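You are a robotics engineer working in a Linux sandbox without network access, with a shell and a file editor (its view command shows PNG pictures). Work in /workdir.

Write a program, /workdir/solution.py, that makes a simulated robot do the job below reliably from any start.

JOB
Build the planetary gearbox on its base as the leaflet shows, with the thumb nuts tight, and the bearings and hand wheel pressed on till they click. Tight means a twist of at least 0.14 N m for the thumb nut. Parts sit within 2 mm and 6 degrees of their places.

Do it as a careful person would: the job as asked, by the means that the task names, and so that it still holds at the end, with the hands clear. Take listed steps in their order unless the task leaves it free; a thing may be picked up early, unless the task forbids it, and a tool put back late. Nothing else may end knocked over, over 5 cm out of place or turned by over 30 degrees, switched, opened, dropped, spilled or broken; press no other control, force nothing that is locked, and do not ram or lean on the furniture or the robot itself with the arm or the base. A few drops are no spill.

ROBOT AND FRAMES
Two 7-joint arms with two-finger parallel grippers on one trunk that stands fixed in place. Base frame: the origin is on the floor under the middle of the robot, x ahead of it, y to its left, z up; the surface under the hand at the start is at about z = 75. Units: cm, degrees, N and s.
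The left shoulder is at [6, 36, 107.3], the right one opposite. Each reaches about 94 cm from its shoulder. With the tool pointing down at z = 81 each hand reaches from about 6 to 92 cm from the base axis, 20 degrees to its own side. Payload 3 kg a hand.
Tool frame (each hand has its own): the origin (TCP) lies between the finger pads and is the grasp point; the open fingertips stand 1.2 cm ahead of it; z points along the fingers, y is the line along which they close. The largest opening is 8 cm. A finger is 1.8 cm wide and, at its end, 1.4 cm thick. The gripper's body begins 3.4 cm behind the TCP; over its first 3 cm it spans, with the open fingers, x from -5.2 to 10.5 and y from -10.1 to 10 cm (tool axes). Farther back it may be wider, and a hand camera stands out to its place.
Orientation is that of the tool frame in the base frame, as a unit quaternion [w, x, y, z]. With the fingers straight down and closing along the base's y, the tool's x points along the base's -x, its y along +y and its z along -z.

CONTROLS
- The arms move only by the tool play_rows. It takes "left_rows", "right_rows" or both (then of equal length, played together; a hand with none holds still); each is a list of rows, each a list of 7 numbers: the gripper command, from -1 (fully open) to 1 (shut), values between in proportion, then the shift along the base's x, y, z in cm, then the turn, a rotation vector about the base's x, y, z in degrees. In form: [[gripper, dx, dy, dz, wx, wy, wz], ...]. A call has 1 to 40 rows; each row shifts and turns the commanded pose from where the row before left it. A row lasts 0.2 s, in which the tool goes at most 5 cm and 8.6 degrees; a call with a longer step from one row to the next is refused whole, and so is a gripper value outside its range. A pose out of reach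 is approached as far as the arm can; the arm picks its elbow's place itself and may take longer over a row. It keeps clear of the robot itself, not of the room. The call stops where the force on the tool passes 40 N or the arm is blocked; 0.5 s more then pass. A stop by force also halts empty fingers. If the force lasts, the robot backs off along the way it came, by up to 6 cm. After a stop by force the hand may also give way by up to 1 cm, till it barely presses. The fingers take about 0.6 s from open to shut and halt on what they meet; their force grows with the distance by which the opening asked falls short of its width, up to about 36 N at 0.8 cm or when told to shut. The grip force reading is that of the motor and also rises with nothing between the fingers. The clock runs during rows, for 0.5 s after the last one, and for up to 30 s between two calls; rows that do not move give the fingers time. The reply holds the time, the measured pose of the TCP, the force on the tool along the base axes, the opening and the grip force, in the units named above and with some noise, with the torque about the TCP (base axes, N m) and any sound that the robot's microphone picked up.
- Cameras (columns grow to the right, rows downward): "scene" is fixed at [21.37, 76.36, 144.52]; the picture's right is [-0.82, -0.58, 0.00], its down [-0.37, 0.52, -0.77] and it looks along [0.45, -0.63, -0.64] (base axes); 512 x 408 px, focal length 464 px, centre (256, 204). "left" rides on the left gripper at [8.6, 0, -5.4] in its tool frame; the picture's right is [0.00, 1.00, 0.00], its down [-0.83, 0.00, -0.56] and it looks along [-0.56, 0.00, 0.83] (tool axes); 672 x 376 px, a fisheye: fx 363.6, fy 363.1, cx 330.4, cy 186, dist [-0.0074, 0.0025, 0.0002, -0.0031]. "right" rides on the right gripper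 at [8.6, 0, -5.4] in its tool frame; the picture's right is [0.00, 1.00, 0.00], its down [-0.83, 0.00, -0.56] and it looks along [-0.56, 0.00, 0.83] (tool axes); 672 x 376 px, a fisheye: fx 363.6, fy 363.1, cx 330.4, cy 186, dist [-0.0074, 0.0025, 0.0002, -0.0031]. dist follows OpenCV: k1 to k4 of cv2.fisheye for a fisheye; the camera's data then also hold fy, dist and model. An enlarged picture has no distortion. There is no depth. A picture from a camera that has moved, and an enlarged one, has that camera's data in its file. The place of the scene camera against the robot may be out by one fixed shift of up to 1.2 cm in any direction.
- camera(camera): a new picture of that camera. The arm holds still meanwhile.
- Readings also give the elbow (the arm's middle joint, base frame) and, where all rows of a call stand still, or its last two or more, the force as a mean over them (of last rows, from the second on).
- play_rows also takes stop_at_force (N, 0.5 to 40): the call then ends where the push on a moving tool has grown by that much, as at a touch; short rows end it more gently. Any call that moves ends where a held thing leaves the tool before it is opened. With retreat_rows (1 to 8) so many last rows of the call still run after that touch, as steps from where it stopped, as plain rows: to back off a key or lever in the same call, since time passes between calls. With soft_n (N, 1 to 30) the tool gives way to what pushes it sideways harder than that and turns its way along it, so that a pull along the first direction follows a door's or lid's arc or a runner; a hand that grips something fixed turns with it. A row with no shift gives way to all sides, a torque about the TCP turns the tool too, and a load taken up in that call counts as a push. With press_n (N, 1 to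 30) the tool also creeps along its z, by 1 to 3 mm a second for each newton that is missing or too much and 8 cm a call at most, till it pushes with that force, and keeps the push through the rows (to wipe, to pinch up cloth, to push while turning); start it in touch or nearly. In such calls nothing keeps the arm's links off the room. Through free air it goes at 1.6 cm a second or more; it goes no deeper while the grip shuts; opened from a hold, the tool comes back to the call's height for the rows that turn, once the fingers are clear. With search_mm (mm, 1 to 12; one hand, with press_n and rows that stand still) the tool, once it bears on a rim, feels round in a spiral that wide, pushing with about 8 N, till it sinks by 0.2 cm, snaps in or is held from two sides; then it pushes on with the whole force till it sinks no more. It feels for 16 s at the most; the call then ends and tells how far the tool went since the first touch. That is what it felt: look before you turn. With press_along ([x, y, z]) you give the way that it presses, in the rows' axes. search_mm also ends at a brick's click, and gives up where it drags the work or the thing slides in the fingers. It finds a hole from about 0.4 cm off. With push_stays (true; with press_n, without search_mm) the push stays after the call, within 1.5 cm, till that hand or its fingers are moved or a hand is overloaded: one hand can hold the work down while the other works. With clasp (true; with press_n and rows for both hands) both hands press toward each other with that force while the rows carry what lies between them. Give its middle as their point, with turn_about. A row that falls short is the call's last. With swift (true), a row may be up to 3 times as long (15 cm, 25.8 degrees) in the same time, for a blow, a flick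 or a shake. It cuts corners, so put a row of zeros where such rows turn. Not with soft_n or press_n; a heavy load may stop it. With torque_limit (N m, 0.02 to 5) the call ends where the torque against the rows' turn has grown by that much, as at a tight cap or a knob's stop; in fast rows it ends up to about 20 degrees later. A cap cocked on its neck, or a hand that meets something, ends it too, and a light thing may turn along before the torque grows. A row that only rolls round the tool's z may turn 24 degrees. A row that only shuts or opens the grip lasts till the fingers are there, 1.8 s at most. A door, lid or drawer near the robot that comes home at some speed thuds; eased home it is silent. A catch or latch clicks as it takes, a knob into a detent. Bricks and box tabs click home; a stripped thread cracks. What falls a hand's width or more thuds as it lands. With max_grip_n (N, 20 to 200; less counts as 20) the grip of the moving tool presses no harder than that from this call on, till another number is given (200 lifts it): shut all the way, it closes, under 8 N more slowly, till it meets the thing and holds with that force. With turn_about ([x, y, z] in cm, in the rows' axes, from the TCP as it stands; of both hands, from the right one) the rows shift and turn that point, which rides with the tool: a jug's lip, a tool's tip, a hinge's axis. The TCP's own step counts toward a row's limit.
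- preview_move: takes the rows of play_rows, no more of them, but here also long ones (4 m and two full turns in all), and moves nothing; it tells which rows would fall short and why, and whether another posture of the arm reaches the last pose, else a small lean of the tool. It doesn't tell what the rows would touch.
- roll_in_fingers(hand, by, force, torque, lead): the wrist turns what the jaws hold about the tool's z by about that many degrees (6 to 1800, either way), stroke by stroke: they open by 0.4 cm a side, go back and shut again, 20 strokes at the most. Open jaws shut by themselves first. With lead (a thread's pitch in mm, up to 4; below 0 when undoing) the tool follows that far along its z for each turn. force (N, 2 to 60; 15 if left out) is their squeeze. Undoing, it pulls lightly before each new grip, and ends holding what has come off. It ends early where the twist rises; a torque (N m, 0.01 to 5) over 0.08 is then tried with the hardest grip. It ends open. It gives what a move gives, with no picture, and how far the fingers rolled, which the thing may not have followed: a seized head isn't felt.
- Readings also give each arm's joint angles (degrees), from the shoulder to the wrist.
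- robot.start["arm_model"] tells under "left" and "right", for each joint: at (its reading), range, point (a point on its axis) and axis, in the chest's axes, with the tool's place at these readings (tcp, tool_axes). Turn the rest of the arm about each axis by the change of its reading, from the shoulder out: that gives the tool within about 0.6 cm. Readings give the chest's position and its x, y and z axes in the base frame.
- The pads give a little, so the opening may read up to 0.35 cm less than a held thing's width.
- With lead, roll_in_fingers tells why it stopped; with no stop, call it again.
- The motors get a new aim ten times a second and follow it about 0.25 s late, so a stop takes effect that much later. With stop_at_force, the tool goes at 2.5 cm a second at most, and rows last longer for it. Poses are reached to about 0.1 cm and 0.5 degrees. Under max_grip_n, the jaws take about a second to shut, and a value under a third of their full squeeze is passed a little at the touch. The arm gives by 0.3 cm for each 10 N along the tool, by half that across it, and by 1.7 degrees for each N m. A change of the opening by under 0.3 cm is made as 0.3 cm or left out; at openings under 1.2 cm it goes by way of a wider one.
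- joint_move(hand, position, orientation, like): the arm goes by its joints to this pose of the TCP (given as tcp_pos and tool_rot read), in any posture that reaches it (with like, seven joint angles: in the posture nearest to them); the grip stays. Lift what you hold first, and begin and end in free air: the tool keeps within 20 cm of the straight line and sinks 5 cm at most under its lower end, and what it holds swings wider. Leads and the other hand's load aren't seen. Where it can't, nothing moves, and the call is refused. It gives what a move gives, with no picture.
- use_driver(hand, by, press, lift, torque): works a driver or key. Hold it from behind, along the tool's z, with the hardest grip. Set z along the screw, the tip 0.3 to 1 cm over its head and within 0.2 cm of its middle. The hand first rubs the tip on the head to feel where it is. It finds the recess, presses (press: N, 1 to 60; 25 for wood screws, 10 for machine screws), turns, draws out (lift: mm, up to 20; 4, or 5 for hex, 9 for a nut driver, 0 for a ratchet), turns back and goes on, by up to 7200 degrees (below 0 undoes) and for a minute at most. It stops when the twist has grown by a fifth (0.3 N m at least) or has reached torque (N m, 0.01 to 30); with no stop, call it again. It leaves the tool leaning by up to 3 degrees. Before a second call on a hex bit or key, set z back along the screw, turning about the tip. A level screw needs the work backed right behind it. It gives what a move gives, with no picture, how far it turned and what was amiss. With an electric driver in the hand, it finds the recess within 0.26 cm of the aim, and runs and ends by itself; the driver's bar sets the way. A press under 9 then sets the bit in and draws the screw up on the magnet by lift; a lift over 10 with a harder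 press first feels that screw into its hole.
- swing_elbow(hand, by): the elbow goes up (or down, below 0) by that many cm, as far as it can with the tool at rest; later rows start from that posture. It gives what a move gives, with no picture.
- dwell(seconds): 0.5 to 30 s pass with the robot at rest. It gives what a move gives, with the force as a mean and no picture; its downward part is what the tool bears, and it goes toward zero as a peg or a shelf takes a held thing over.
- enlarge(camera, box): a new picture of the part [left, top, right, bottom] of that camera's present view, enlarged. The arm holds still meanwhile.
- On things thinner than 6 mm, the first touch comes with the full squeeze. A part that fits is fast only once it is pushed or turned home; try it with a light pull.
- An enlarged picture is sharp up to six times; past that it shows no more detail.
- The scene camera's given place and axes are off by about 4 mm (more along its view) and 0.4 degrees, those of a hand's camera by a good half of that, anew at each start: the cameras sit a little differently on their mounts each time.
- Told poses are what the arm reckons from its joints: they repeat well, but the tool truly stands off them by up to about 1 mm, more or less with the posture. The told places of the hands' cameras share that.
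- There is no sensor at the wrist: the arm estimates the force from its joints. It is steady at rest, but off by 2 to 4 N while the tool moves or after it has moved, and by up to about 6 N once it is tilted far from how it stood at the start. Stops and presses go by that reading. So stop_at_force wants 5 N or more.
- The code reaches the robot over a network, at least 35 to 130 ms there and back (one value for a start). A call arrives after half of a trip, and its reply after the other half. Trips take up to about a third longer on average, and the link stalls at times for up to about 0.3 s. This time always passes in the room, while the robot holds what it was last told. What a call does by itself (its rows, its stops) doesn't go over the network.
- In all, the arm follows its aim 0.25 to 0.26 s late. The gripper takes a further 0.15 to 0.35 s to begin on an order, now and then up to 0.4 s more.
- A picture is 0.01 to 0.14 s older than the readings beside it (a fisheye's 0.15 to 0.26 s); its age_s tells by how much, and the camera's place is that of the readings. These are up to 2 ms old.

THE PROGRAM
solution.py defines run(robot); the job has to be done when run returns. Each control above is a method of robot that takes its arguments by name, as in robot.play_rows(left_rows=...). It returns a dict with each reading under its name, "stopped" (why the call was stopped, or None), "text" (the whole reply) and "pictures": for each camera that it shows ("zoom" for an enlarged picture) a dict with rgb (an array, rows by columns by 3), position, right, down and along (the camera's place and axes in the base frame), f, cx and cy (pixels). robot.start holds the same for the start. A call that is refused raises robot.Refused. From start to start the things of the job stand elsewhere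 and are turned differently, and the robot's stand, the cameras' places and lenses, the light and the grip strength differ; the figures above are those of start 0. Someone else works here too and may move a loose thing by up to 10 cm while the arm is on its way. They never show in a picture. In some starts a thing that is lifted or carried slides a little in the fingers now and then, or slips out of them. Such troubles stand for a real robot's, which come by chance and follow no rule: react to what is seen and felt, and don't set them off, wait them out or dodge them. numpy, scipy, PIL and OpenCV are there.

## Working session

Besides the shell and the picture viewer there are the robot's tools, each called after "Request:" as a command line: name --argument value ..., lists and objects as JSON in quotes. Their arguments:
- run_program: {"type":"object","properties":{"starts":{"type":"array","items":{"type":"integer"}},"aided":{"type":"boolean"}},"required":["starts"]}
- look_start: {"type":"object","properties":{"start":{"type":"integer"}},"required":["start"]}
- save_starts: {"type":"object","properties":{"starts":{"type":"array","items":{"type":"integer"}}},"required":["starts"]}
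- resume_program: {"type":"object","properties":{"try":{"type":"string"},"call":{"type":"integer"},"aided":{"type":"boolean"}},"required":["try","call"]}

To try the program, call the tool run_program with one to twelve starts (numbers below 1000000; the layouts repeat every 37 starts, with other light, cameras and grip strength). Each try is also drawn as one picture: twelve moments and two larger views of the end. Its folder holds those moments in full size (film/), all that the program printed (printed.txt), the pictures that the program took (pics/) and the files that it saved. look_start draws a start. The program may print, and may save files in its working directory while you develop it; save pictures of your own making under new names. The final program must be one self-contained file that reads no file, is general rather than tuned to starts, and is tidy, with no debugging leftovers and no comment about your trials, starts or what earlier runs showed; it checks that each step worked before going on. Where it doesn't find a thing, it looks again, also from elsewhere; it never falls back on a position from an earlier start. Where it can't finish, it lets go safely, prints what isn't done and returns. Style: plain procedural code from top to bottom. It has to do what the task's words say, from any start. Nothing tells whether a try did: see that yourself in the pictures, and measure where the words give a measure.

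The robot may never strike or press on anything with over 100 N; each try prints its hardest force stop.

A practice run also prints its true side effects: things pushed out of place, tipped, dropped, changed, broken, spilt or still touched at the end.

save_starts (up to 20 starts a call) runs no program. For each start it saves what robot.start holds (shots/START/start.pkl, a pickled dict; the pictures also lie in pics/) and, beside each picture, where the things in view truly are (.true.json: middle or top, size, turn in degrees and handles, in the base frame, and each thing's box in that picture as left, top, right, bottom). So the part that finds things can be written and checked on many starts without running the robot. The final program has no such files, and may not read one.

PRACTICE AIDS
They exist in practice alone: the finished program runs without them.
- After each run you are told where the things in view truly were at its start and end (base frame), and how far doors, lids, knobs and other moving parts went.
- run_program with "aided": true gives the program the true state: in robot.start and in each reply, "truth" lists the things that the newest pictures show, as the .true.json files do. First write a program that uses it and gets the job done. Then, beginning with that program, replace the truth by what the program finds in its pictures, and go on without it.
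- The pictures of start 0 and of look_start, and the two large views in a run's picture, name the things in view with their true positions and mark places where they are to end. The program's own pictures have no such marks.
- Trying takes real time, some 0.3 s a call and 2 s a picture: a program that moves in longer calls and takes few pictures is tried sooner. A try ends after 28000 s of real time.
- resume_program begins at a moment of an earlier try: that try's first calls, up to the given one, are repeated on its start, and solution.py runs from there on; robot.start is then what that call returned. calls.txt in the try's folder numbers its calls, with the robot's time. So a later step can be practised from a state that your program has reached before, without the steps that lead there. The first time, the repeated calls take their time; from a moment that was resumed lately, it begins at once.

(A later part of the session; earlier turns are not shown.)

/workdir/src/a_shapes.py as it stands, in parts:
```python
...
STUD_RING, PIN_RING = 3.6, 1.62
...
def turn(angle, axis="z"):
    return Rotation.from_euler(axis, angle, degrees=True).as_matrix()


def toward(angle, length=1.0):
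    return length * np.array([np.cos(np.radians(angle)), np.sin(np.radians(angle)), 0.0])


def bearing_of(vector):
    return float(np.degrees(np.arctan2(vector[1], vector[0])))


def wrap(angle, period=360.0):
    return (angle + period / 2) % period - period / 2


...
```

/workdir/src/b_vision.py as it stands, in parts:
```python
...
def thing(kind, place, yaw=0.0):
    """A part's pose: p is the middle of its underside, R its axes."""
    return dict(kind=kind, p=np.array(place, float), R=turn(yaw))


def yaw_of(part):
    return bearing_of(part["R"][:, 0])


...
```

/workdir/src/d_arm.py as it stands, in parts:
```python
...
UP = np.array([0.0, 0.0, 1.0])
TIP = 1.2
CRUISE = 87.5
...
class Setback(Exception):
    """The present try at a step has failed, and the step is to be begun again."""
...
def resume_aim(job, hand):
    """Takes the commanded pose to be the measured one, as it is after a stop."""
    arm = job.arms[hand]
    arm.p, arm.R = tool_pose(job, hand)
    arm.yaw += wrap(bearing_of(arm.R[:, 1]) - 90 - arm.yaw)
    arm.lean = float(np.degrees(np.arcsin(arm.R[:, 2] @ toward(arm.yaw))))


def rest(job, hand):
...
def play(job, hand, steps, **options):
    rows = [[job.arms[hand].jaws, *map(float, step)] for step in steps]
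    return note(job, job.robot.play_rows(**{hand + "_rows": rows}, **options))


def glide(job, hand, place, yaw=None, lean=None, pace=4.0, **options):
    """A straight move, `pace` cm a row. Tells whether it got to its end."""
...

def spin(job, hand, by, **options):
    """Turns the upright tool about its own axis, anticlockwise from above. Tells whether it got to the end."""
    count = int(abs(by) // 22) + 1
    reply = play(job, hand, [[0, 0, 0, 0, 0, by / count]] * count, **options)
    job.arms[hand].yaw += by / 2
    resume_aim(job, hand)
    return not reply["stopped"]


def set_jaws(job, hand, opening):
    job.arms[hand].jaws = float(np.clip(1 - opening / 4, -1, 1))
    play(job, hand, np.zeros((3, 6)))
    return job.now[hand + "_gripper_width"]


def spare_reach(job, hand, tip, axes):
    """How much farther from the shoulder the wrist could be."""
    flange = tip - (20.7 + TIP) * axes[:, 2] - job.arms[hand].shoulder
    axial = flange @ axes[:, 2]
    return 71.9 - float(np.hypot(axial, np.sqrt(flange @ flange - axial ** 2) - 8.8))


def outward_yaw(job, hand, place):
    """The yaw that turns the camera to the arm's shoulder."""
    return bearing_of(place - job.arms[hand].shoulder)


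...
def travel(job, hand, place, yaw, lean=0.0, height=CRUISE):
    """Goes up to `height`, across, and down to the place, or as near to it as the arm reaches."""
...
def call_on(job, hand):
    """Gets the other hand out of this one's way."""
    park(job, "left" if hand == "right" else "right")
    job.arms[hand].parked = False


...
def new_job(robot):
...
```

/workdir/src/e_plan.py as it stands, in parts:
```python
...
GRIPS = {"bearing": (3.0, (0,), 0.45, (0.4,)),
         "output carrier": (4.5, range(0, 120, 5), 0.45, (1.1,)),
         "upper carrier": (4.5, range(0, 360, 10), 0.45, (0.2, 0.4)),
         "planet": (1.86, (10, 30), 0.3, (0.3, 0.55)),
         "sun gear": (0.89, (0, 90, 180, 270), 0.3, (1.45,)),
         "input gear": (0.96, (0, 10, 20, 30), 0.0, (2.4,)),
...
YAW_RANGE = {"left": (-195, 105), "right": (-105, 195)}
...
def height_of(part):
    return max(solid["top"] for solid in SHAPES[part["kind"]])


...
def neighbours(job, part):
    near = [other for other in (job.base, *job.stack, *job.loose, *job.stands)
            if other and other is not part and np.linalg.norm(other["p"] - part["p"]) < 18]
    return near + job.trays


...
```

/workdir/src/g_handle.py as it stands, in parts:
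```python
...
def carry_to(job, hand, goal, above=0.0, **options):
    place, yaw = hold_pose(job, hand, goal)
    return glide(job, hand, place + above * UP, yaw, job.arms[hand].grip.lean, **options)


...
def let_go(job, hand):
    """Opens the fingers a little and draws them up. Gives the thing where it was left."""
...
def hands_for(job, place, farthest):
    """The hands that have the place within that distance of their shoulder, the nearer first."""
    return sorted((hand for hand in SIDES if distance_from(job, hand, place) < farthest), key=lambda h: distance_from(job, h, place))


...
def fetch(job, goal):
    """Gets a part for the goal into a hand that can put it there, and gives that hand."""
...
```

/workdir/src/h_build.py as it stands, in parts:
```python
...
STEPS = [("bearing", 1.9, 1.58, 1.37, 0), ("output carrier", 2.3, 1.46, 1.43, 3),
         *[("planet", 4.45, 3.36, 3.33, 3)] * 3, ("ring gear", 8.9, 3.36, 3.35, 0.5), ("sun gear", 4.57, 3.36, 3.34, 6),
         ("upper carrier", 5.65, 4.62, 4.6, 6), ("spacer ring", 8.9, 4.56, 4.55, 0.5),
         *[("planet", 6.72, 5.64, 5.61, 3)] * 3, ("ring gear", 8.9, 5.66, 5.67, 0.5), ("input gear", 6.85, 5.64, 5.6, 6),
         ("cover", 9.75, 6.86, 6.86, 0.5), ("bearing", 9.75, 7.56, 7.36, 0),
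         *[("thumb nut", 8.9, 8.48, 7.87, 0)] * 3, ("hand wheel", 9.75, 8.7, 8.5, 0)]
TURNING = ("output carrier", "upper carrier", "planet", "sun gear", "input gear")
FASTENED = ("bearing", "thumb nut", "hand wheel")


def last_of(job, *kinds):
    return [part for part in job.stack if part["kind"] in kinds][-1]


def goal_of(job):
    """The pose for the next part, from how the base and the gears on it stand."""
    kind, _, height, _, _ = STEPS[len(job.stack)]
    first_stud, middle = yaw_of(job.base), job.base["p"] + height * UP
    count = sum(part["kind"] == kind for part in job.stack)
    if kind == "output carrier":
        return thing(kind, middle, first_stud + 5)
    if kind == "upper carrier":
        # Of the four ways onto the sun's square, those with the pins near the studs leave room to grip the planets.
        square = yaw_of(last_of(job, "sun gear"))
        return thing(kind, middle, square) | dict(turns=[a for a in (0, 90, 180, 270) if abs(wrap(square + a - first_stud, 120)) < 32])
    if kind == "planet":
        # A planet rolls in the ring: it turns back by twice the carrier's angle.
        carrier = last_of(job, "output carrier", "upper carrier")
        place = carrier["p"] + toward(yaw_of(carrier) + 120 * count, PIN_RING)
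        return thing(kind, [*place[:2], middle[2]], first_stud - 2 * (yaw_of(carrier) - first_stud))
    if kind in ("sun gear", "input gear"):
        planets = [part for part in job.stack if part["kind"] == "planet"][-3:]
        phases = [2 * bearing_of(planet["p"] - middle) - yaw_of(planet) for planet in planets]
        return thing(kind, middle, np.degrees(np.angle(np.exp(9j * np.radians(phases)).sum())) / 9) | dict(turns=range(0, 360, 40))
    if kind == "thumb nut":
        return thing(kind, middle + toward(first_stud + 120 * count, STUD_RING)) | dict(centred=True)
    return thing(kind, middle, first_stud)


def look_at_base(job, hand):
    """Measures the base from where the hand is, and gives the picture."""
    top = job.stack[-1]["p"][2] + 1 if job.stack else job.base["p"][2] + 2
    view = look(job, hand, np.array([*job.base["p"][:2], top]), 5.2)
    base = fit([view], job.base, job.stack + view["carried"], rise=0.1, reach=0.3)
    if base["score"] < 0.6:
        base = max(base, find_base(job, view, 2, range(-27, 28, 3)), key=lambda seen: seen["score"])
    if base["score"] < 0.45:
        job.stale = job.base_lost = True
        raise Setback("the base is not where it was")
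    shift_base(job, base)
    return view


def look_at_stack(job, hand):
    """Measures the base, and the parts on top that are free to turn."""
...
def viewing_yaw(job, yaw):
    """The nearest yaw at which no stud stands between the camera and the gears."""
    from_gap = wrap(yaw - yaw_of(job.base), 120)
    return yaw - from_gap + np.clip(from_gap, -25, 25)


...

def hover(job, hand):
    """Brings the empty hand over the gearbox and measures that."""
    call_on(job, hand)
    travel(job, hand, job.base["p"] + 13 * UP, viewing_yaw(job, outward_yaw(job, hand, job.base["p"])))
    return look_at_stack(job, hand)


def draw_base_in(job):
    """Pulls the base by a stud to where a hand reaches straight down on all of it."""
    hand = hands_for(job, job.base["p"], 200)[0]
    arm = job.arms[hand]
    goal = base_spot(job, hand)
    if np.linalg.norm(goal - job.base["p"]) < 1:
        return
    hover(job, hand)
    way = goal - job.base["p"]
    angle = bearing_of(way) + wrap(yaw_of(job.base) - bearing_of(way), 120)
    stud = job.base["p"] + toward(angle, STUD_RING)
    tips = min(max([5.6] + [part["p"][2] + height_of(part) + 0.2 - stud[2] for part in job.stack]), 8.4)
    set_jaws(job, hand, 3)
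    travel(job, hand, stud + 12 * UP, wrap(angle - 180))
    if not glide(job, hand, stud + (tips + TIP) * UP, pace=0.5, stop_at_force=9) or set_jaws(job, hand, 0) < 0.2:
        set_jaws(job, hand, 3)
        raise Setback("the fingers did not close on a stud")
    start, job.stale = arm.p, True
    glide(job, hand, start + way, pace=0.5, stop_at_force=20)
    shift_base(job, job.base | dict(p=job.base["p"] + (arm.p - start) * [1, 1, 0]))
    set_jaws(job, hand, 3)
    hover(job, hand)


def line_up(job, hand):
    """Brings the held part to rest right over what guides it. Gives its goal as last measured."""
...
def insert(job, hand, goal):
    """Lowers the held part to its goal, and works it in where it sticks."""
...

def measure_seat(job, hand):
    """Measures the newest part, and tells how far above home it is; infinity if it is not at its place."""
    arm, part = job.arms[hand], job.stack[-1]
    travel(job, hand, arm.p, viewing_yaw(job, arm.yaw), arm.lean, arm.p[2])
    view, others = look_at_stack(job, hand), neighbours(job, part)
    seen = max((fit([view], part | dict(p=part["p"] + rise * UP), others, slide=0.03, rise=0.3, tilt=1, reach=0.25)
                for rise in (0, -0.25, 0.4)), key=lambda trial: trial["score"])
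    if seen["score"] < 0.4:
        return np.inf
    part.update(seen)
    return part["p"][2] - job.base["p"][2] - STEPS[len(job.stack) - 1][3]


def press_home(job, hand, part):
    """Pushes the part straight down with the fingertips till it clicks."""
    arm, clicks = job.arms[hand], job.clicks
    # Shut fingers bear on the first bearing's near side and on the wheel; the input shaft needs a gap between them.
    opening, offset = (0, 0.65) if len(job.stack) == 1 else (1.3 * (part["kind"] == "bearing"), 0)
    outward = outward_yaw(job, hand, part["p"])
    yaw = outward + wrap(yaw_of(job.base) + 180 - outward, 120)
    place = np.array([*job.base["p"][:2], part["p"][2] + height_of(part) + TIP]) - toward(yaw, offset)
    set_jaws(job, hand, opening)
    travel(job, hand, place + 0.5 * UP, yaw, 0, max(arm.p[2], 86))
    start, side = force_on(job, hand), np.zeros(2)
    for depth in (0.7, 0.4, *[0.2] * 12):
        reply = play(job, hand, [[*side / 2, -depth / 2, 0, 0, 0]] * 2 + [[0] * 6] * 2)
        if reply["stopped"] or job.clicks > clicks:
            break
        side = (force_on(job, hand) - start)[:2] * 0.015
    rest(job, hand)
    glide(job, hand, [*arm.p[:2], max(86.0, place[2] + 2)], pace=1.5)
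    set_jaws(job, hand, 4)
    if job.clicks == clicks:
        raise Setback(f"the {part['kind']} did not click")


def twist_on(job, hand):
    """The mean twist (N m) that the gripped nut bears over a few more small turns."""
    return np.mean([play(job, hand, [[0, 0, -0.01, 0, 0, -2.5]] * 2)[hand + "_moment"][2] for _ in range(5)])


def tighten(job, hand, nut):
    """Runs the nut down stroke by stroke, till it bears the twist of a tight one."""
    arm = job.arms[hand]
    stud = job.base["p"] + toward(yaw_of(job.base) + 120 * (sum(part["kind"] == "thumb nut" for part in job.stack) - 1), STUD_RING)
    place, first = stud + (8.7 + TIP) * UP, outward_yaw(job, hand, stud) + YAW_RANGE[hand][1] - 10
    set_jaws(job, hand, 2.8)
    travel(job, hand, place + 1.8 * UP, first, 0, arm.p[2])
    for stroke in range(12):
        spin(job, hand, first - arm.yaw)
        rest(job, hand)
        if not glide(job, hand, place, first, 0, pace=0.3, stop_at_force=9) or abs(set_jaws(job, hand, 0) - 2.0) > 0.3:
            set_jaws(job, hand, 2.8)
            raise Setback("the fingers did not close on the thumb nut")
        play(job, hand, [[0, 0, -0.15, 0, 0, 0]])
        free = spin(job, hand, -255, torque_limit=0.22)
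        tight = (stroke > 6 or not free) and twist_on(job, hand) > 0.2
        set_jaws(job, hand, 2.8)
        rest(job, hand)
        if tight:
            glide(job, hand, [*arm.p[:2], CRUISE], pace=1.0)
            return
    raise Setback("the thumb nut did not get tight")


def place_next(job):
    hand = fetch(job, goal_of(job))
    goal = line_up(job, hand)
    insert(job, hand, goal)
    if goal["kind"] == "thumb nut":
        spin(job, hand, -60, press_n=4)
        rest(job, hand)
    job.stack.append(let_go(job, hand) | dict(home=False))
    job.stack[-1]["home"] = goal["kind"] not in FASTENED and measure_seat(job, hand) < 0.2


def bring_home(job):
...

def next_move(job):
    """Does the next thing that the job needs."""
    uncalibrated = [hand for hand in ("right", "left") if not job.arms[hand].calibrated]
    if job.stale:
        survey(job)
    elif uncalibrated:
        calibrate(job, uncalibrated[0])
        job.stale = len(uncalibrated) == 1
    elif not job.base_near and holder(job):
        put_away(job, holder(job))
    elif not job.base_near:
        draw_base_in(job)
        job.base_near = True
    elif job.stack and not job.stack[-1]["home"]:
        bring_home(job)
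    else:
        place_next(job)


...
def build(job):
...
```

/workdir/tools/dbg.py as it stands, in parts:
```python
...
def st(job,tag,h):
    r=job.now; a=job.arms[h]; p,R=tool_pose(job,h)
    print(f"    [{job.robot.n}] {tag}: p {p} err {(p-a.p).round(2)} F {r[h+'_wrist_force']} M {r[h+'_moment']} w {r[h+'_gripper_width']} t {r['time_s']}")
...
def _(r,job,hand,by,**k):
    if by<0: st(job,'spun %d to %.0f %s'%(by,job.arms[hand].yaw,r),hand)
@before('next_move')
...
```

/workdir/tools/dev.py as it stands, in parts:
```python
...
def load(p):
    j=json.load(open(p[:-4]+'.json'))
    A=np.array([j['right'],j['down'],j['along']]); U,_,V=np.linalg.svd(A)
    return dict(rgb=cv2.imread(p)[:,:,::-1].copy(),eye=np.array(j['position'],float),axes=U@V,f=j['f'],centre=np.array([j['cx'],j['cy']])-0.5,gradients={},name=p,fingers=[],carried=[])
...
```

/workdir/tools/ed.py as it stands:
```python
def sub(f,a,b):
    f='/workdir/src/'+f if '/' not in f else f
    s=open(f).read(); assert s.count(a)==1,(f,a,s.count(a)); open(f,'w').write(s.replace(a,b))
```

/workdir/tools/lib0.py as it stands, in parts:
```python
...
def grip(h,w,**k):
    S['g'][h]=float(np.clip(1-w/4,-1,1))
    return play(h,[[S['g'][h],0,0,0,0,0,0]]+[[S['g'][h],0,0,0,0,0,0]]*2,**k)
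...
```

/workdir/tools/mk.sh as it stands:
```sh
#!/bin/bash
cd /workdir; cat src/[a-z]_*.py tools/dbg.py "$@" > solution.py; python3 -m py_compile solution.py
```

Request:
resume_program --try "runs/017_start6" --call 817

```text
start 6: the program crashed; ended at 1801 s after 383 calls; force stops 0; side effects: gb nut2 is still touched; picture: runs/022_start6/film.png
truly, at the start (base frame, cm): gearbox base middle [80.5, 5.0, 79.4], turned 1.0 degrees; output carrier middle [86.2, 19.5, 76.9], turned -91.0 degrees; upper carrier middle [85.8, -11.0, 76.4], turned -90.0 degrees; planet gear middle [76.5, 25.6, 76.0], turned -91.0 degrees; planet gear middle [76.4, 21.1, 76.0], turned -74.0 degrees; planet gear middle [76.4, 16.6, 76.0], turned -57.0 degrees; ring gear middle [86.2, 30.0, 76.0], turned -91.0 degrees; planet gear middle [76.0, -8.0, 76.0], turned -90.0 degrees; planet gear middle [79.6, -24.3, 76.0], turned -26.0 degrees; planet gear middle [78.7, -19.6, 76.0], turned 7.0 degrees; ring gear middle [85.7, -21.5, 76.0], turned -90.0 degrees; sun gear middle [76.6, 30.1, 76.5], turned -91.0 degrees; input gear middle [81.7, -40.1, 77.1], turned -32.0 degrees; spacer ring middle [86.4, 40.5, 76.0], turned -91.0 degrees; gearbox cover middle [85.7, -32.0, 75.9], turned -90.0 degrees; large bearing middle [76.7, 34.6, 75.8], turned -91.0 degrees
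truly, at the end (base frame, cm): gearbox base middle [76.2, 2.3, 81.4], turned -12.0 degrees; output carrier middle [76.6, 2.1, 80.0], turned -130.0 degrees; ring gear middle [76.5, 2.9, 80.9], turned -11.0 degrees; ring gear middle [76.1, 2.2, 83.4], turned -132.0 degrees; input gear middle [75.3, 2.9, 84.5], turned -7.0 degrees; spacer ring middle [76.5, 2.0, 82.3], turned -133.0 degrees; gearbox cover middle [75.8, 2.4, 84.4], turned -132.0 degrees; large bearing middle [75.3, 2.9, 84.6], turned 129.0 degrees; hand wheel middle [76.0, -35.0, 76.3], turned -90.0 degrees; thumb nut middle [71.8, 1.9, 84.6], turned 165.0 degrees; thumb nut middle [76.0, 6.5, 85.0], turned -157.0 degrees; thumb nut middle [77.4, 0.8, 87.0], turned 42.0 degrees; cover tray middle [81.8, -21.5, 75.4], turned -90.0 degrees; gear tray middle [82.4, 30.1, 75.6], turned -91.0 degrees; soldering iron cord middle [105.6, -12.8, 75.6]; soldering iron middle [107.5, -19.0, 78.9], turned -90.0 degrees
46 76.97] yaw 0.0 tilt [-0.3  0.5] s 0.87 moved [-0.02 -0.02  0.03] [ 0.  0. -0.] w 2.01 dbg_1130 
  set down thumb nut [69.45 -7.51 75.  ] yaw 0.0 tilt [0. 0.] s 0.00
pick left thumb nut [69.45 -7.51 75.  ] yaw 0.0 tilt [0. 0.] s 0.00 -> [77.4  0.9 83.5] turn=0 offset=0.0 height=0.5 lean=0 cost=0.0 take_yaw=10.0 put_yaw=-30.0 rooms=[0.65, 0.77]
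  located thumb nut [69.45 -7.53 75.  ] yaw 0.0 tilt [-0. -0.] s 0.89 [-0.   -0.02  0.  ] 0 dbg_1141
  located thumb nut [69.44 -7.55 75.  ] yaw 0.0 tilt [-0. -0.] s 0.76 [-0.01 -0.02  0.  ] 0 dbg_1146
  held thumb nut [69.5  -7.43 77.94] yaw 0.0 tilt [ 0.1 -0.1] s 0.86 moved [-0.05  0.05  0.01] [-0.1  0.   0. ] w 2.02 dbg_1152 
  grip turn=0 offset=0.0 height=0.5 lean=0 cost=0.0 take_yaw=10.0 put_yaw=-30.0 rooms=[0.65, 0.77]
  base base [75.25  3.8  75.02] yaw 67.0 tilt [-0. -0.] s 0.73 [-0.03  0.01  0.04] dbg_1156 
      inp r 0.043 a 88.9 h 5.592 yaw -9.0 t 0.1 s 0.98
  held thumb nut [77.4   0.95 85.93] yaw -40.0 tilt [-0. -0.] s 0.88 moved [ 0.02  0.01 -0.  ] [-0.2 -0.3 -0. ] w 2.01 dbg_1157 
  base base [75.25  3.83 75.02] yaw 66.9 tilt [-0. -0.] s 0.78 [-0.    0.03 -0.01] dbg_1161 
  held thumb nut [77.41  0.97 84.53] yaw -40.0 tilt [-0.1 -0. ] s 0.86 moved [ 0.02  0.06 -0.  ] [-0.  -0.1  0. ] w 2.01 dbg_1162 
  approach [ 0.02  -0.014  0.627] F [-2.1 -1.4 -0.3]
  inserted [-0.051 -0.098 -0.043] F [ 0.9 -4.1 -1.2]
    [1173] spun -60 to -90 True: p [77.28  0.75 85.18] err [0. 0. 0.] F [-4.3, -1.0, 4.0] M [0.36, 0.03, 0.1] w 2.01 t 1768.6
=== call 1177 STEP 18 thumb nut t 1774.4 real 1572 cpu 27
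  base base [75.16  3.74 75.06] yaw 66.3 tilt [-0. -0.] s 0.91 [-0.08 -0.08  0.04] dbg_1180 
  base base [75.16  3.74 75.03] yaw 66.3 tilt [-0. -0.] s 0.93 [-0.01 -0.   -0.03] dbg_1183 
  SEAT thumb nut r 3.755 a -122.1 h 8.417 yaw 0.1 tilt 0.6 s 0.86 high inf
Setback: the thumb nut does not sit at its place
=== call 1183 BACKOFF t 1781.2 real 1584 cpu 28
=== call 1185 STEP 18 thumb nut t 1784.5 real 1586 cpu 28
pick left thumb nut [77.27  0.63 83.45] yaw -100.6 tilt [-0.   0.6] s 0.86 -> [77.3  0.8 83.5] turn=0 offset=0.0 height=0.5 lean=0 cost=0.0 take_yaw=-30.62 put_yaw=-30.0 rooms=[0.58, 0.77]
  located thumb nut [77.29  0.84 83.45] yaw -100.6 tilt [-0.   0.6] s 0.79 [ 0.03  0.2  -0.  ] -0 dbg_1188
  located thumb nut [77.3   0.82 83.45] yaw -100.6 tilt [-0.   0.6] s 0.84 [ 0.01 -0.01  0.  ] 0 dbg_1193
Setback: the thumb nut does not show clearly in the fingers
=== call 1200 BACKOFF t 1801.3 real 1663 cpu 30
stop
```

```bash
cd /workdir; cut -c1-190 runs/022_start6/printed.txt | head -95
```

```text
=== call 817 STEP 16 thumb nut t 1246.7 real 0 cpu 1
pick left thumb nut [76.81 39.17 75.4 ] yaw 0.0 tilt [0. 0.] s 0.61 -> [76.5  7.2 83.5] turn=0 offset=0.0 height=0.5 lean=0 cost=0.0 take_yaw=0.0 put_yaw=-60.0 rooms=[0.55, 0.63]
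  located thumb nut [76.77 39.19 75.4 ] yaw -0.0 tilt [-0. -0.] s 0.91 [-0.04  0.02 -0.  ] -0 dbg_0821
  located thumb nut [76.77 39.21 75.39] yaw 0.0 tilt [-0. -0.] s 0.83 [ 0.    0.02 -0.01] 0 dbg_0826
  held thumb nut [76.77 39.24 78.36] yaw 0.0 tilt [0.  0.2] s 0.70 moved [-0.03  0.06  0.02] [ 0.2  0.  -0. ] w 1.99 dbg_0832 
  grip turn=0 offset=0.0 height=0.5 lean=0 cost=0.0 take_yaw=-0.0 put_yaw=-60.0 rooms=[0.53, 0.63]
  base base [75.24  3.79 75.03] yaw 69.8 tilt [-0.  0.] s 0.77 [ 0.01 -0.01  0.02] dbg_0836 
      pla r 1.658 a 88.1 h 5.611 yaw -18.8 t 0.5 s 0.90 | inp r 0.081 a -29.9 h 5.591 yaw -9.6 t 0.1 s 0.41
  held thumb nut [76.41  7.26 85.97] yaw -59.5 tilt [0.3 0. ] s 0.86 moved [ 0.07 -0.02 -0.  ] [-0.   0.1  0. ] w 2.04 dbg_0837 
  base base [75.22  3.78 75.07] yaw 69.8 tilt [-0. -0.] s 0.83 [-0.01 -0.01  0.04] dbg_0841 
  held thumb nut [76.48  7.14 84.52] yaw -60.0 tilt [ 0.2 -0.1] s 0.86 moved [-0.02 -0.01 -0.01] [-0.1  0.   0. ] w 2.04 dbg_0842 
  approach [ 0.003 -0.006  0.67 ] F [-1.1 -2.6  1. ]
  inserted [0.003 0.024 0.   ] F [-0.3 -2.5  2.4]
    [847] spun -60 to -120 True: p [76.4   7.09 85.03] err [0. 0. 0.] F [-1.8, -0.9, 2.6] M [0.23, -0.29, 0.28] w 2.04 t 1286.8
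=== call 851 STEP 16 thumb nut t 1291.4 real 86 cpu 6
  base base [75.23  3.82 75.04] yaw 70.3 tilt [-0. -0.] s 0.80 [ 0.    0.04 -0.02] dbg_0854 
      inp r 0.019 a 2.7 h 5.589 yaw -9.9 t 0.1 s 0.98
  base base [75.2   3.83 75.03] yaw 70.2 tilt [-0. -0.] s 0.81 [-0.03  0.01 -0.01] dbg_0857 
      inp r 0.016 a 7.3 h 5.589 yaw -8.9 t 0.1 s 0.96
  SEAT thumb nut r 3.593 a 0.2 h 8.429 yaw -0.4 tilt 0.4 s 0.70 high 0.56
    [867] spun -255 to -182 True: p [76.35  7.2  84.84] err [0. 0. 0.] F [-6.5, -0.3, -0.1] M [0.29, -0.2, -0.04] w 2.06 t 1318.4
    [875] spun -255 to -183 True: p [76.35  7.29 84.9 ] err [0. 0. 0.] F [-5.1, 0.3, 3.2] M [0.23, -0.06, 0.12] w 2.06 t 1331.6
    [883] spun -255 to -182 True: p [76.52  7.3  84.84] err [0. 0. 0.] F [1.1, 2.4, 1.6] M [0.13, -0.12, 0.11] w 2.07 t 1345.7
    [891] spun -255 to -182 True: p [76.47  7.33 84.8 ] err [0. 0. 0.] F [0.2, 1.1, 1.6] M [0.19, -0.28, 0.1] w 2.06 t 1359.1
    [899] spun -255 to -182 True: p [76.46  7.36 84.84] err [0. 0. 0.] F [-2.6, 0.5, 1.6] M [0.49, -0.22, 0.04] w 2.06 t 1373.7
    [907] spun -255 to -182 True: p [76.55  7.36 84.85] err [0. 0. 0.] F [2.4, 0.0, -0.3] M [0.15, -0.12, 0.13] w 2.06 t 1386.4
    [915] >> stopped in row 11 (left hand): the torque grew by the amount asked; the commanded pose is now the measured one | 
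    [915] play: p [76.55  7.4  84.9 ] err [ 0.14  0.18 -0.03] F [-3.2, -0.5, 2.4] M [0.33, -0.17, 0.15] w 2.06 t 1400.9
    [915] spun -255 to -137 False: p [76.55  7.4  84.9 ] err [0. 0. 0.] F [-3.2, -0.5, 2.4] M [0.33, -0.17, 0.15] w 2.06 t 1400.9
  twist 0.06
    [928] spun -255 to -182 True: p [76.42  7.32 84.84] err [0. 0. 0.] F [0.4, -0.1, 0.9] M [0.3, -0.11, 0.04] w 2.07 t 1420.6
  twist 0.03
    [941] >> stopped in row 3 (left hand): the torque grew by the amount asked; the commanded pose is now the measured one | 
    [941] play: p [76.35  7.26 84.93] err [-0.06  0.04 -0.  ] F [-2.9, -1.1, 0.8] M [0.26, -0.25, 0.02] w 2.02 t 1437.0
    [941] spun -255 to 27 False: p [76.35  7.26 84.93] err [0. 0. 0.] F [-2.9, -1.1, 0.8] M [0.26, -0.25, 0.02] w 2.02 t 1437.0
  twist 0.21
  base base [75.23  4.01 75.04] yaw 69.5 tilt [-0. -0.] s 0.73 [0.04 0.17 0.01] dbg_0952 
      inp r 0.047 a 179.5 h 5.590 yaw -8.8 t 0.1 s 1.00
  SEAT thumb nut r 3.593 a 0.2 h 7.838 yaw -0.4 tilt 0.8 s 0.76 high -0.03
=== call 952 STEP 17 thumb nut t 1450.2 real 507 cpu 10
pick left thumb nut [76.93 43.74 75.4 ] yaw 0.0 tilt [ 0. -0.] s 0.48 -> [71.7  3.4 83.5] turn=0 offset=0.0 height=0.5 lean=0 cost=0.0 take_yaw=60.0 put_yaw=-30.0 rooms=[0.45, 0.66]
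  located thumb nut [76.8  43.69 75.4 ] yaw 0.0 tilt [-0. -0.] s 0.93 [-0.13 -0.05 -0.  ] 0 dbg_0955
  located thumb nut [76.82 43.7  75.4 ] yaw 0.0 tilt [-0. -0.] s 0.85 [0.02 0.02 0.01] 0 dbg_0960
  held thumb nut [76.77 43.75 78.37] yaw 0.0 tilt [-0.1  0.1] s 0.88 moved [-0.03  0.02  0.03] [ 0.2  0.1 -0. ] w 2.06 dbg_0966 
  grip turn=0 offset=0.0 height=0.5 lean=0 cost=0.0 take_yaw=70.0 put_yaw=-30.0 rooms=[0.7, 0.66]
  base base [75.27  4.02 75.06] yaw 69.6 tilt [-0. -0.] s 0.85 [0.04 0.01 0.01] dbg_0970 
      inp r 0.047 a 179.5 h 5.590 yaw -8.8 t 0.1 s 1.00
  held thumb nut [71.67  3.47 85.98] yaw -99.9 tilt [ 0.1 -0.2] s 0.86 moved [ 0.04  0.08 -0.02] [-0.3 -0.2  0. ] w 2.06 dbg_0971 
  base base [75.24  4.01 75.02] yaw 69.6 tilt [-0. -0.] s 0.80 [-0.03 -0.01 -0.03] dbg_0975 
  held thumb nut [71.7   3.4  84.49] yaw -99.9 tilt [ 0.1 -0.2] s 0.86 moved [ 0.01 -0.03  0.01] [-0.  0. -0.] w 2.06 dbg_0976 
  approach [ 0.016 -0.009  0.701] F [-0.1 -1.3 -0.4]
  inserted [-0.047  0.008 -0.07 ] F [-1.9 -1.1 -0.8]
    [981] spun -60 to -90 True: p [71.62  3.27 85.09] err [0. 0. 0.] F [-7.5, -0.6, 4.8] M [0.19, -0.18, -0.01] w 2.06 t 1491.3
=== call 985 STEP 17 thumb nut t 1496.7 real 602 cpu 15
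  base base [75.2   3.97 75.04] yaw 69.7 tilt [-0. -0.] s 0.89 [-0.04 -0.04  0.02] dbg_0988 
      inp r 0.039 a 136.4 h 5.589 yaw -8.8 t 0.1 s 0.98
  base base [75.2   3.97 75.04] yaw 69.7 tilt [-0.  0.] s 0.90 [ 0.  0. -0.] dbg_0991 
      inp r 0.041 a 130.4 h 5.588 yaw -9.5 t 0.1 s 1.00
  SEAT thumb nut r 3.588 a 121.0 h 8.300 yaw 0.4 tilt 1.0 s 0.77 high 0.43
    [1001] spun -255 to -187 True: p [71.67  3.29 84.8 ] err [0. 0. 0.] F [-3.3, -2.4, 0.3] M [0.31, -0.37, 0.18] w 2.02 t 1521.3
    [1009] spun -255 to -187 True: p [71.48  3.3  84.84] err [0. 0. 0.] F [-8.0, -0.2, 3.4] M [0.47, -0.3, 0.22] w 2.02 t 1535.9
    [1017] spun -255 to -187 True: p [71.51  3.32 84.86] err [0. 0. 0.] F [-3.7, -3.4, 1.4] M [0.28, -0.12, 0.08] w 2.06 t 1550.2
    [1025] spun -255 to -187 True: p [71.51  3.3  84.9 ] err [0. 0. 0.] F [-3.0, -2.7, 1.9] M [0.35, -0.02, -0.11] w 2.06 t 1564.8
    [1033] >> stopped in row 6 (left hand): the torque grew by the amount asked; the commanded pose is now the measured one | 
    [1033] play: p [71.65  3.27 84.9 ] err [-0.   -0.09 -0.04] F [-0.2, -2.4, -0.9] M [0.22, -0.25, 0.04] w 2.02 t 1577.0
    [1033] spun -255 to -35 False: p [71.65  3.27 84.9 ] err [0. 0. 0.] F [-0.2, -2.4, -0.9] M [0.22, -0.25, 0.04] w 2.02 t 1577.0
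  twist 0.07
    [1046] >> stopped in row 3 (left hand): the torque grew by the amount asked; the commanded pose is now the measured one | 
    [1046] play: p [71.68  3.31 84.89] err [ 0.03 -0.05 -0.05] F [-2.8, -1.9, -0.6] M [0.18, -0.44, 0.03] w 2.04 t 1592.0
    [1046] spun -255 to 24 False: p [71.68  3.31 84.89] err [0. 0. 0.] F [-2.8, -1.9, -0.6] M [0.18, -0.44, 0.03] w 2.04 t 1592.0
  twist 0.03
    [1059] >> stopped in row 4 (left hand): the torque grew by the amount asked; the commanded pose is now the measured one | 
    [1059] play: p [71.77  3.32 84.86] err [ 0.12 -0.04 -0.08] F [-1.8, -1.5, 1.0] M [0.18, -0.14, 0.15] w 2.02 t 1607.0
    [1059] spun -255 to 13 False: p [71.77  3.32 84.86] err [0. 0. 0.] F [-1.8, -1.5, 1.0] M [0.18, -0.14, 0.15] w 2.02 t 1607.0
  twist 0.01
    [1072] spun -255 to -187 True: p [71.47  3.24 84.83] err [0. 0. 0.] F [-7.2, -2.6, 1.6] M [0.47, 0.02, 0.22] w 2.06 t 1623.4
  twist 0.04
    [1085] spun -255 to -187 True: p [71.37  3.34 84.83] err [0. 0. 0.] F [-6.4, -2.0, 0.5] M [0.27, -0.11, 0.03] w 2.06 t 1643.0
  twist 0.06
    [1098] spun -255 to -186 True: p [71.54  3.31 84.9 ] err [0. 0. 0.] F [-7.7, -0.3, 4.5] M [0.36, -0.02, 0.18] w 2.02 t 1661.9
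  twist 0.25
  base base [75.28  3.79 74.98] yaw 67.0 tilt [-0. -0.] s 0.80 [ 0.08 -0.18 -0.05] dbg_1109 BASEMOVED
      inp r 0.085 a 91.1 h 5.591 yaw -9.2 t 0.1 s 0.98
  SEAT thumb nut r 3.578 a 120.7 h 7.914 yaw 0.4 tilt 1.3 s 0.84 high 0.04
=== call 1109 STEP 18 thumb nut t 1674.8 real 1384 cpu 19
pick right thumb nut [ 78.31 -30.53  75.4 ] yaw 0.0 tilt [-0. -0.] s 0.80 -> [69.5 -7.5 75. ] turn=0 offset=0.0 height=0.5 lean=0 cost=0.0 take_yaw=10.0 put_yaw=10.0 rooms=[0.57, 0.6]
  located thumb nut [ 78.2  -30.51  75.4 ] yaw 0.0 tilt [-0. -0.] s 0.91 [-0.12  0.01 -0.  ] 0 dbg_1114
  located thumb nut [ 78.2  -30.55  75.4 ] yaw 0.0 tilt [-0. -0.] s 0.80 [ 0.01 -0.03 -0.  ] 0 dbg_1119
  held thumb nut [ 78.2  -30.59  78.35] yaw 0.0 tilt [-0.   0.1] s 0.89 moved [ 0.   -0.04  0.04] [ 0.1 -0.  -0. ] w 2.01 dbg_1125 
  grip turn=0 offset=0.0 height=0.5 lean=0 cost=0.0 take_yaw=10.0 put_yaw=10.0 rooms=[0.46, 0.6]
  held thumb nut [69.55 -7.46 76.97] yaw 0.0 tilt [-0.3  0.5] s 0.87 moved [-0.02 -0.02  0.03] [ 0.  0. -0.] w 2.01 dbg_1130 
  set down thumb nut [69.45 -7.51 75.  ] yaw 0.0 tilt [0. 0.] s 0.00
pick left thumb nut [69.45 -7.51 75.  ] yaw 0.0 tilt [0. 0.] s 0.00 -> [77.4  0.9 83.5] turn=0 offset=0.0 height=0.5 lean=0 cost=0.0 take_yaw=10.0 put_yaw=-30.0 rooms=[0.65, 0.77]
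  located thumb nut [69.45 -7.53 75.  ] yaw 0.0 tilt [-0. -0.] s 0.89 [-0.   -0.02  0.  ] 0 dbg_1141
  located thumb nut [69.44 -7.55 75.  ] yaw 0.0 tilt [-0. -0.] s 0.76 [-0.01 -0.02  0.  ] 0 dbg_1146
```

```bash
cd /workdir && python3 - <<'EOF'
exec(open('/workdir/tools/ed.py').read())
s=open('src/h_build.py').read()
a=s.index('def measure_seat'); b=s.index('def press_home')
s=s[:a]+'''def seat_of(job, number):
    """Where the middle of the underside of that step's part is when it is home."""
    kind, _, _, height, _ = STEPS[number]
    place = job.base["p"]
    if kind == "thumb nut":
        place = place + toward(yaw_of(job.base) + 120 * number, STUD_RING)
    if kind == "planet":
        carrier = last_of(job, "output carrier", "upper carrier")
        place = carrier["p"] + toward(yaw_of(carrier) + 120 * number, PIN_RING)
    return np.array([*place[:2], job.base["p"][2] + height])


def measure_seat(job, hand):
    """Measures the newest part, and tells how far above home it is; infinity if it is not seen at its place."""
    part = job.stack[-1]
    view, others = look_at_stack(job, hand), neighbours(job, part)
    seat = seat_of(job, len(job.stack) - 1)
    seen = max((fit([view], part | dict(p=seat + rise * UP), others, slide=0.04, rise=0.3, tilt=1, reach=0.25)
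                for rise in (0, 0.3, 0.6, 1.0)), key=lambda trial: trial["score"])
    if seen["score"] < 0.4:
        return np.inf
    part.update(seen)
    return part["p"][2] - seat[2]


'''+s[b:]
a=s.index('def twist_on'); b=s.index('def next_move')
s=s[:a]+'''def twist_on(job, hand):
    """The mean twist (N m) that the nut bears over a few more small turns, with the hardest grip."""
    set_jaws(job, hand, 0)
    play(job, hand, [[0, 0, -0.1, 0, 0, 0]])
    twist = np.mean([play(job, hand, [[0, 0, 0, 0, 0, -3]] * 2)[hand + "_moment"][2] for _ in range(5)])
    job.arms[hand].yaw -= 30
    return twist


def tighten(job, hand, nut):
    """Runs the nut down with a light grip, which slips before the base turns, till it bears the twist of a tight one."""
    arm, seat = job.arms[hand], seat_of(job, len(job.stack) - 1)
    place, first = seat + (0.8 + TIP) * UP, outward_yaw(job, hand, seat) + YAW_RANGE[hand][1] - 10
    set_jaws(job, hand, 2.9)
    travel(job, hand, place + 2 * UP, first, 0, arm.p[2])
    if not glide(job, hand, place, pace=0.3, stop_at_force=9):
        raise Setback("the fingers met something beside the thumb nut")
    strokes = max(round((nut["p"][2] - seat[2]) / PITCH * 360 / STROKE), 0)
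    for stroke in range(1, strokes + 6):
        if set_jaws(job, hand, 1.75) < 1.85:
            set_jaws(job, hand, 2.9)
            raise Setback("the fingers did not close on the thumb nut")
        spin(job, hand, -STROKE)
        tight = stroke >= strokes and twist_on(job, hand) > 0.2
        set_jaws(job, hand, 2.9)
        if tight:
            rest(job, hand)
            return glide(job, hand, [*arm.p[:2], CRUISE], pace=1.0)
        spin(job, hand, first - arm.yaw)
        if stroke >= strokes:
            play(job, hand, [[0, 0, 0.1, 0, 0, 0]])
    raise Setback("the thumb nut did not get tight")


def place_next(job):
    """Fetches the next part and puts it on."""
    hand = fetch(job, goal_of(job))
    arm, goal = job.arms[hand], line_up(job, hand)
    insert(job, hand, goal)
    if goal["kind"] == "thumb nut":
        carry_to(job, hand, goal, -0.15, pace=0.08)
        spin(job, hand, -60)
        rest(job, hand)
    job.stack.append(let_go(job, hand) | dict(home=False, fast=False))
    if goal["kind"] not in FASTENED:
        travel(job, hand, arm.p, viewing_yaw(job, arm.yaw), arm.lean, arm.p[2])
        job.stack[-1]["home"] = measure_seat(job, hand) < 0.2


def inspect(job, hand):
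    """How far above home the newest part is, seen from as many sides as it takes."""
    for side in (0, -60, 60):
        hover(job, hand, side)
        high = measure_seat(job, hand)
        if high < np.inf:
            break
    return high


def bring_home(job):
    """Makes the newest part fast. One that does not sit at its place counts as loose again."""
    hand, part = hands_for(job, job.base["p"], 200)[0], job.stack[-1]
    high = inspect(job, hand)
    if part["kind"] == "thumb nut" and high < 0.85:
        tighten(job, hand, part)
        if 0.15 < inspect(job, hand) < np.inf:
            raise Setback("the thumb nut is not down on the cover")
    elif part["kind"] in FASTENED and high < 0.85:
        press_home(job, hand, part)
        inspect(job, hand)
    elif high > 0.2:
        job.stack.pop()
        job.stale = high == np.inf
        job.loose.append(part)
        raise Setback(f"the {part['kind']} does not sit at its place")
    part["home"] = True


'''+s[b:]
open('src/h_build.py','w').write(s)
sub('h_build.py','dict(home=False, fast=False)','dict(home=False)')
sub('h_build.py','''def hover(job, hand):
    """Brings the empty hand over the gearbox and measures that."""
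    call_on(job, hand)
    travel(job, hand, job.base["p"] + 13 * UP, viewing_yaw(job, outward_yaw(job, hand, job.base["p"])))
    return look_at_stack(job, hand)
''','''def hover(job, hand, side=0):
    """Brings the empty hand to where it sees the gearbox."""
    yaw = viewing_yaw(job, outward_yaw(job, hand, job.base["p"]) + side)
    call_on(job, hand)
    travel(job, hand, job.base["p"] + 13.5 * UP + toward(yaw, -1), yaw)
    if job.now[hand + "_gripper_width"] < 4.5:
        set_jaws(job, hand, 5)
''')
sub('h_build.py','''    hover(job, hand)
    way = goal''','''    hover(job, hand)
    look_at_base(job, hand)
    way = goal''')
sub('h_build.py','''    set_jaws(job, hand, 3)
    hover(job, hand)
''','''    set_jaws(job, hand, 3)
    hover(job, hand)
    look_at_base(job, hand)
''')
sub('h_build.py','''    set_jaws(job, hand, 4)
    if job.clicks''','''    if job.clicks''')
sub('h_build.py','''FASTENED = ("bearing", "thumb nut", "hand wheel")
''','''FASTENED = ("bearing", "thumb nut", "hand wheel")
PITCH, STROKE = 0.1, 240
''')
a=open('src/h_build.py').read()
old=a[a.index('def goal_of'):a.index('def look_at_base')]
seat=a[a.index('def seat_of'):a.index('def measure_seat')]
sub('h_build.py',seat,'')
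sub('h_build.py',old,seat+'''def goal_of(job):
    """The pose in which to let go of the next part, from how the base and the gears on it stand."""
    kind, _, height, home, _ = STEPS[len(job.stack)]
    first_stud, place = yaw_of(job.base), seat_of(job, len(job.stack)) + (height - home) * UP
    if kind == "output carrier":
        return thing(kind, place, first_stud + 5)
    if kind == "upper carrier":
        # Of the four ways onto the sun's square, those with the pins near the studs leave room to grip the planets.
        square = yaw_of(last_of(job, "sun gear"))
        return thing(kind, place, square) | dict(turns=[a for a in (0, 90, 180, 270) if abs(wrap(square + a - first_stud, 120)) < 32])
    if kind == "planet":
        # A planet rolls in the ring: it turns back by twice the carrier's angle.
        carrier = last_of(job, "output carrier", "upper carrier")
        return thing(kind, place, first_stud - 2 * (yaw_of(carrier) - first_stud))
    if kind in ("sun gear", "input gear"):
        planets = [part for part in job.stack if part["kind"] == "planet"][-3:]
        phases = [2 * bearing_of(planet["p"] - place) - yaw_of(planet) for planet in planets]
        return thing(kind, place, np.degrees(np.angle(np.exp(9j * np.radians(phases)).sum())) / 9) | dict(turns=range(0, 360, 40))
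    return thing(kind, place, first_stud) | dict(centred=kind == "thumb nut")


''')
sub('d_arm.py','''def spin(job, hand, by, **options):
    """Turns the upright tool about its own axis, anticlockwise from above. Tells whether it got to the end."""
    count = int(abs(by) // 22) + 1
    reply = play(job, hand, [[0, 0, 0, 0, 0, by / count]] * count, **options)
    job.arms[hand].yaw += by / 2
    resume_aim(job, hand)
    return not reply["stopped"]
''','''def spin(job, hand, by):
    """Turns the upright tool about its own axis, anticlockwise from above."""
    arm, count = job.arms[hand], int(abs(by) // 22) + 1
    if play(job, hand, [[0, 0, 0, 0, 0, by / count]] * count)["stopped"]:
        arm.yaw += by / 2
        set_jaws(job, hand, job.now[hand + "_gripper_width"] + 0.8 * (not arm.held))
        rest(job, hand)
        raise Setback(f"the {hand} hand met something as it turned")
    arm.yaw += by
    arm.R = turn(by) @ arm.R
''')
sub('h_build.py','''    twist = np.mean([play(job, hand, [[0, 0, 0, 0, 0, -3]] * 2)[hand + "_moment"][2] for _ in range(5)])
    job.arms[hand].yaw -= 30
    return twist
''','''    twists = []
    for _ in range(5):
        spin(job, hand, -6)
        twists.append(job.now[hand + "_moment"][2])
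    return np.mean(twists)
''')
sub('tools/dbg.py','''    if by<0: st(job,'spun %d to %.0f %s'%(by,job.arms[hand].yaw,r),hand)''','''    if by<-20: st(job,'spun %d to %.0f G %.0f'%(by,job.arms[hand].yaw,job.now[hand+'_grip_force']),hand)
    elif by<0: print('      Mz',job.now[hand+'_moment'][2])''')
EOF
cat > tools/mock.py <<'EOF'
import sys,pickle,time,glob
for f in sorted(glob.glob('/workdir/src/[a-z]_*.py')): exec(open(f).read())
class Refused(Exception): pass
class Mock:
    Refused=Refused
    def __init__(s):
        s.start=pickle.load(open('/workdir/shots/0/start.pkl','rb')); s.st={k:v for k,v in s.start.items() if k!='pictures'}; s.st['text']=''; s.st['stopped']=None; s.n=0; s.rows=0
    def dwell(s,seconds): s.n+=1; return dict(s.st)
    def play_rows(s,**k):
        s.n+=1
        h='left' if 'left_rows' in k else 'right'; rows=k[h+'_rows']; assert 1<=len(rows)<=40; s.rows+=len(rows)
        p=np.array(s.st[h+'_tcp_pos']); w,x,y,z=s.st[h+'_tool_rot']; R=Rotation.from_quat([x,y,z,w]); s.st['text']=''
        for r in rows:
            r=np.array(r); assert np.linalg.norm(r[1:4])<=5 and -1<=r[0]<=1,r
            assert np.linalg.norm(r[4:])<=8.6 or (np.linalg.norm(r[1:6])==0 and abs(r[6])<=24 and abs(R.as_matrix()[2,2])>0.999),r
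            p=p+r[1:4]; R=Rotation.from_rotvec(r[4:],degrees=True)*R; A=R.as_matrix()
            sr=spare_reach(J,h,p+TIP*A[:,2],A)
            if sr<-0.1: print('      REACH',h,p.round(1),round(sr,1),sys._getframe(3).f_code.co_name)
        x,y,z,w=R.as_quat(); s.st[h+'_tcp_pos']=list(p); s.st[h+'_tool_rot']=[w,x,y,z]
        width=(1-r[0])*4; tip=p+TIP*A[:,2]
        for part in J.loose+J.stack[-1:]:
            if np.linalg.norm((part['p']-tip)[:2])<1.2 and tip[2]<part['p'][2]+height_of(part)-0.1: width=max(width,GRIPS[part['kind']][0]-0.1)
        if J.arms[h].held: width=GRIPS[J.arms[h].held['kind']][0]-0.1
        if sys._getframe(3).f_code.co_name=='draw_base_in': width=max(width,0.5)
        if sys._getframe(2).f_code.co_name=='press_home': s.st['text']='heard: snap'
        s.st[h+'_gripper_width']=width; s.st[h+'_moment']=[0,0,0.3]
        return dict(s.st)
def look(*a): return dict(carried=[])
def fit(views,part,*a,**k): return part|dict(score=0.9)
def search(view,part,*a,**k): return part|dict(score=0.9)
def calibrate(job,hand): job.arms[hand].calibrated=True
def survey(job):
    if not job.base:
        front,trays,parts,bare,cl=pickle.load(open(f'/workdir/tmp/det{N}.pkl','rb'))
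        vars(job).update(trays=trays,bare=bare,clutter=cl,front=front,base=[p for p in parts if p['kind']=='base'][0],loose=[p for p in parts if p['kind']!='base'])
    job.stale=False
_pu=pick_up
def pick_up(job,hand,part,goal,grip):
    if V: print('   ',hand,part['kind'],part['p'].round(1),'->',goal['p'].round(1),{k:np.round(v,2).tolist() for k,v in vars(grip).items()})
    _pu(job,hand,part,goal,grip)
V='-v' in sys.argv
for N in [int(a) for a in sys.argv[1:] if a!='-v']:
    t=time.time(); r=Mock(); J=new_job(r); build(J); print(N,'calls',r.n,'rows',r.rows,'%.0f s'%(time.time()-t))
EOF
python3 tools/mock.py 0 4 6 9 10 13 14 15 16 17 18 19 2>&1 | tail -60
```

```text
The gearbox is built.
0 calls 761 rows 2997 15 s
The gearbox is built.
4 calls 690 rows 2887 14 s
Setback: the fingers did not close on the bearing
Setback: the fingers did not close on the bearing
Setback: the fingers did not close on the bearing
Setback: the fingers did not close on the bearing
Setback: the fingers did not close on the bearing
Setback: the fingers did not close on the bearing
Setback: the fingers did not close on the bearing
Setback: the fingers did not close on the bearing
Not fitted: bearing, thumb nut, thumb nut, thumb nut, hand wheel
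6 calls 589 rows 2380 65 s
The gearbox is built.
9 calls 701 rows 2804 11 s
The gearbox is built.
10 calls 861 rows 3569 22 s
The gearbox is built.
13 calls 822 rows 3288 18 s
The gearbox is built.
14 calls 772 rows 3030 13 s
The gearbox is built.
15 calls 722 rows 2824 12 s
The gearbox is built.
16 calls 886 rows 3705 28 s
The gearbox is built.
17 calls 683 rows 2710 10 s
The gearbox is built.
18 calls 861 rows 3571 17 s
The gearbox is built.
19 calls 797 rows 3294 11 s
```

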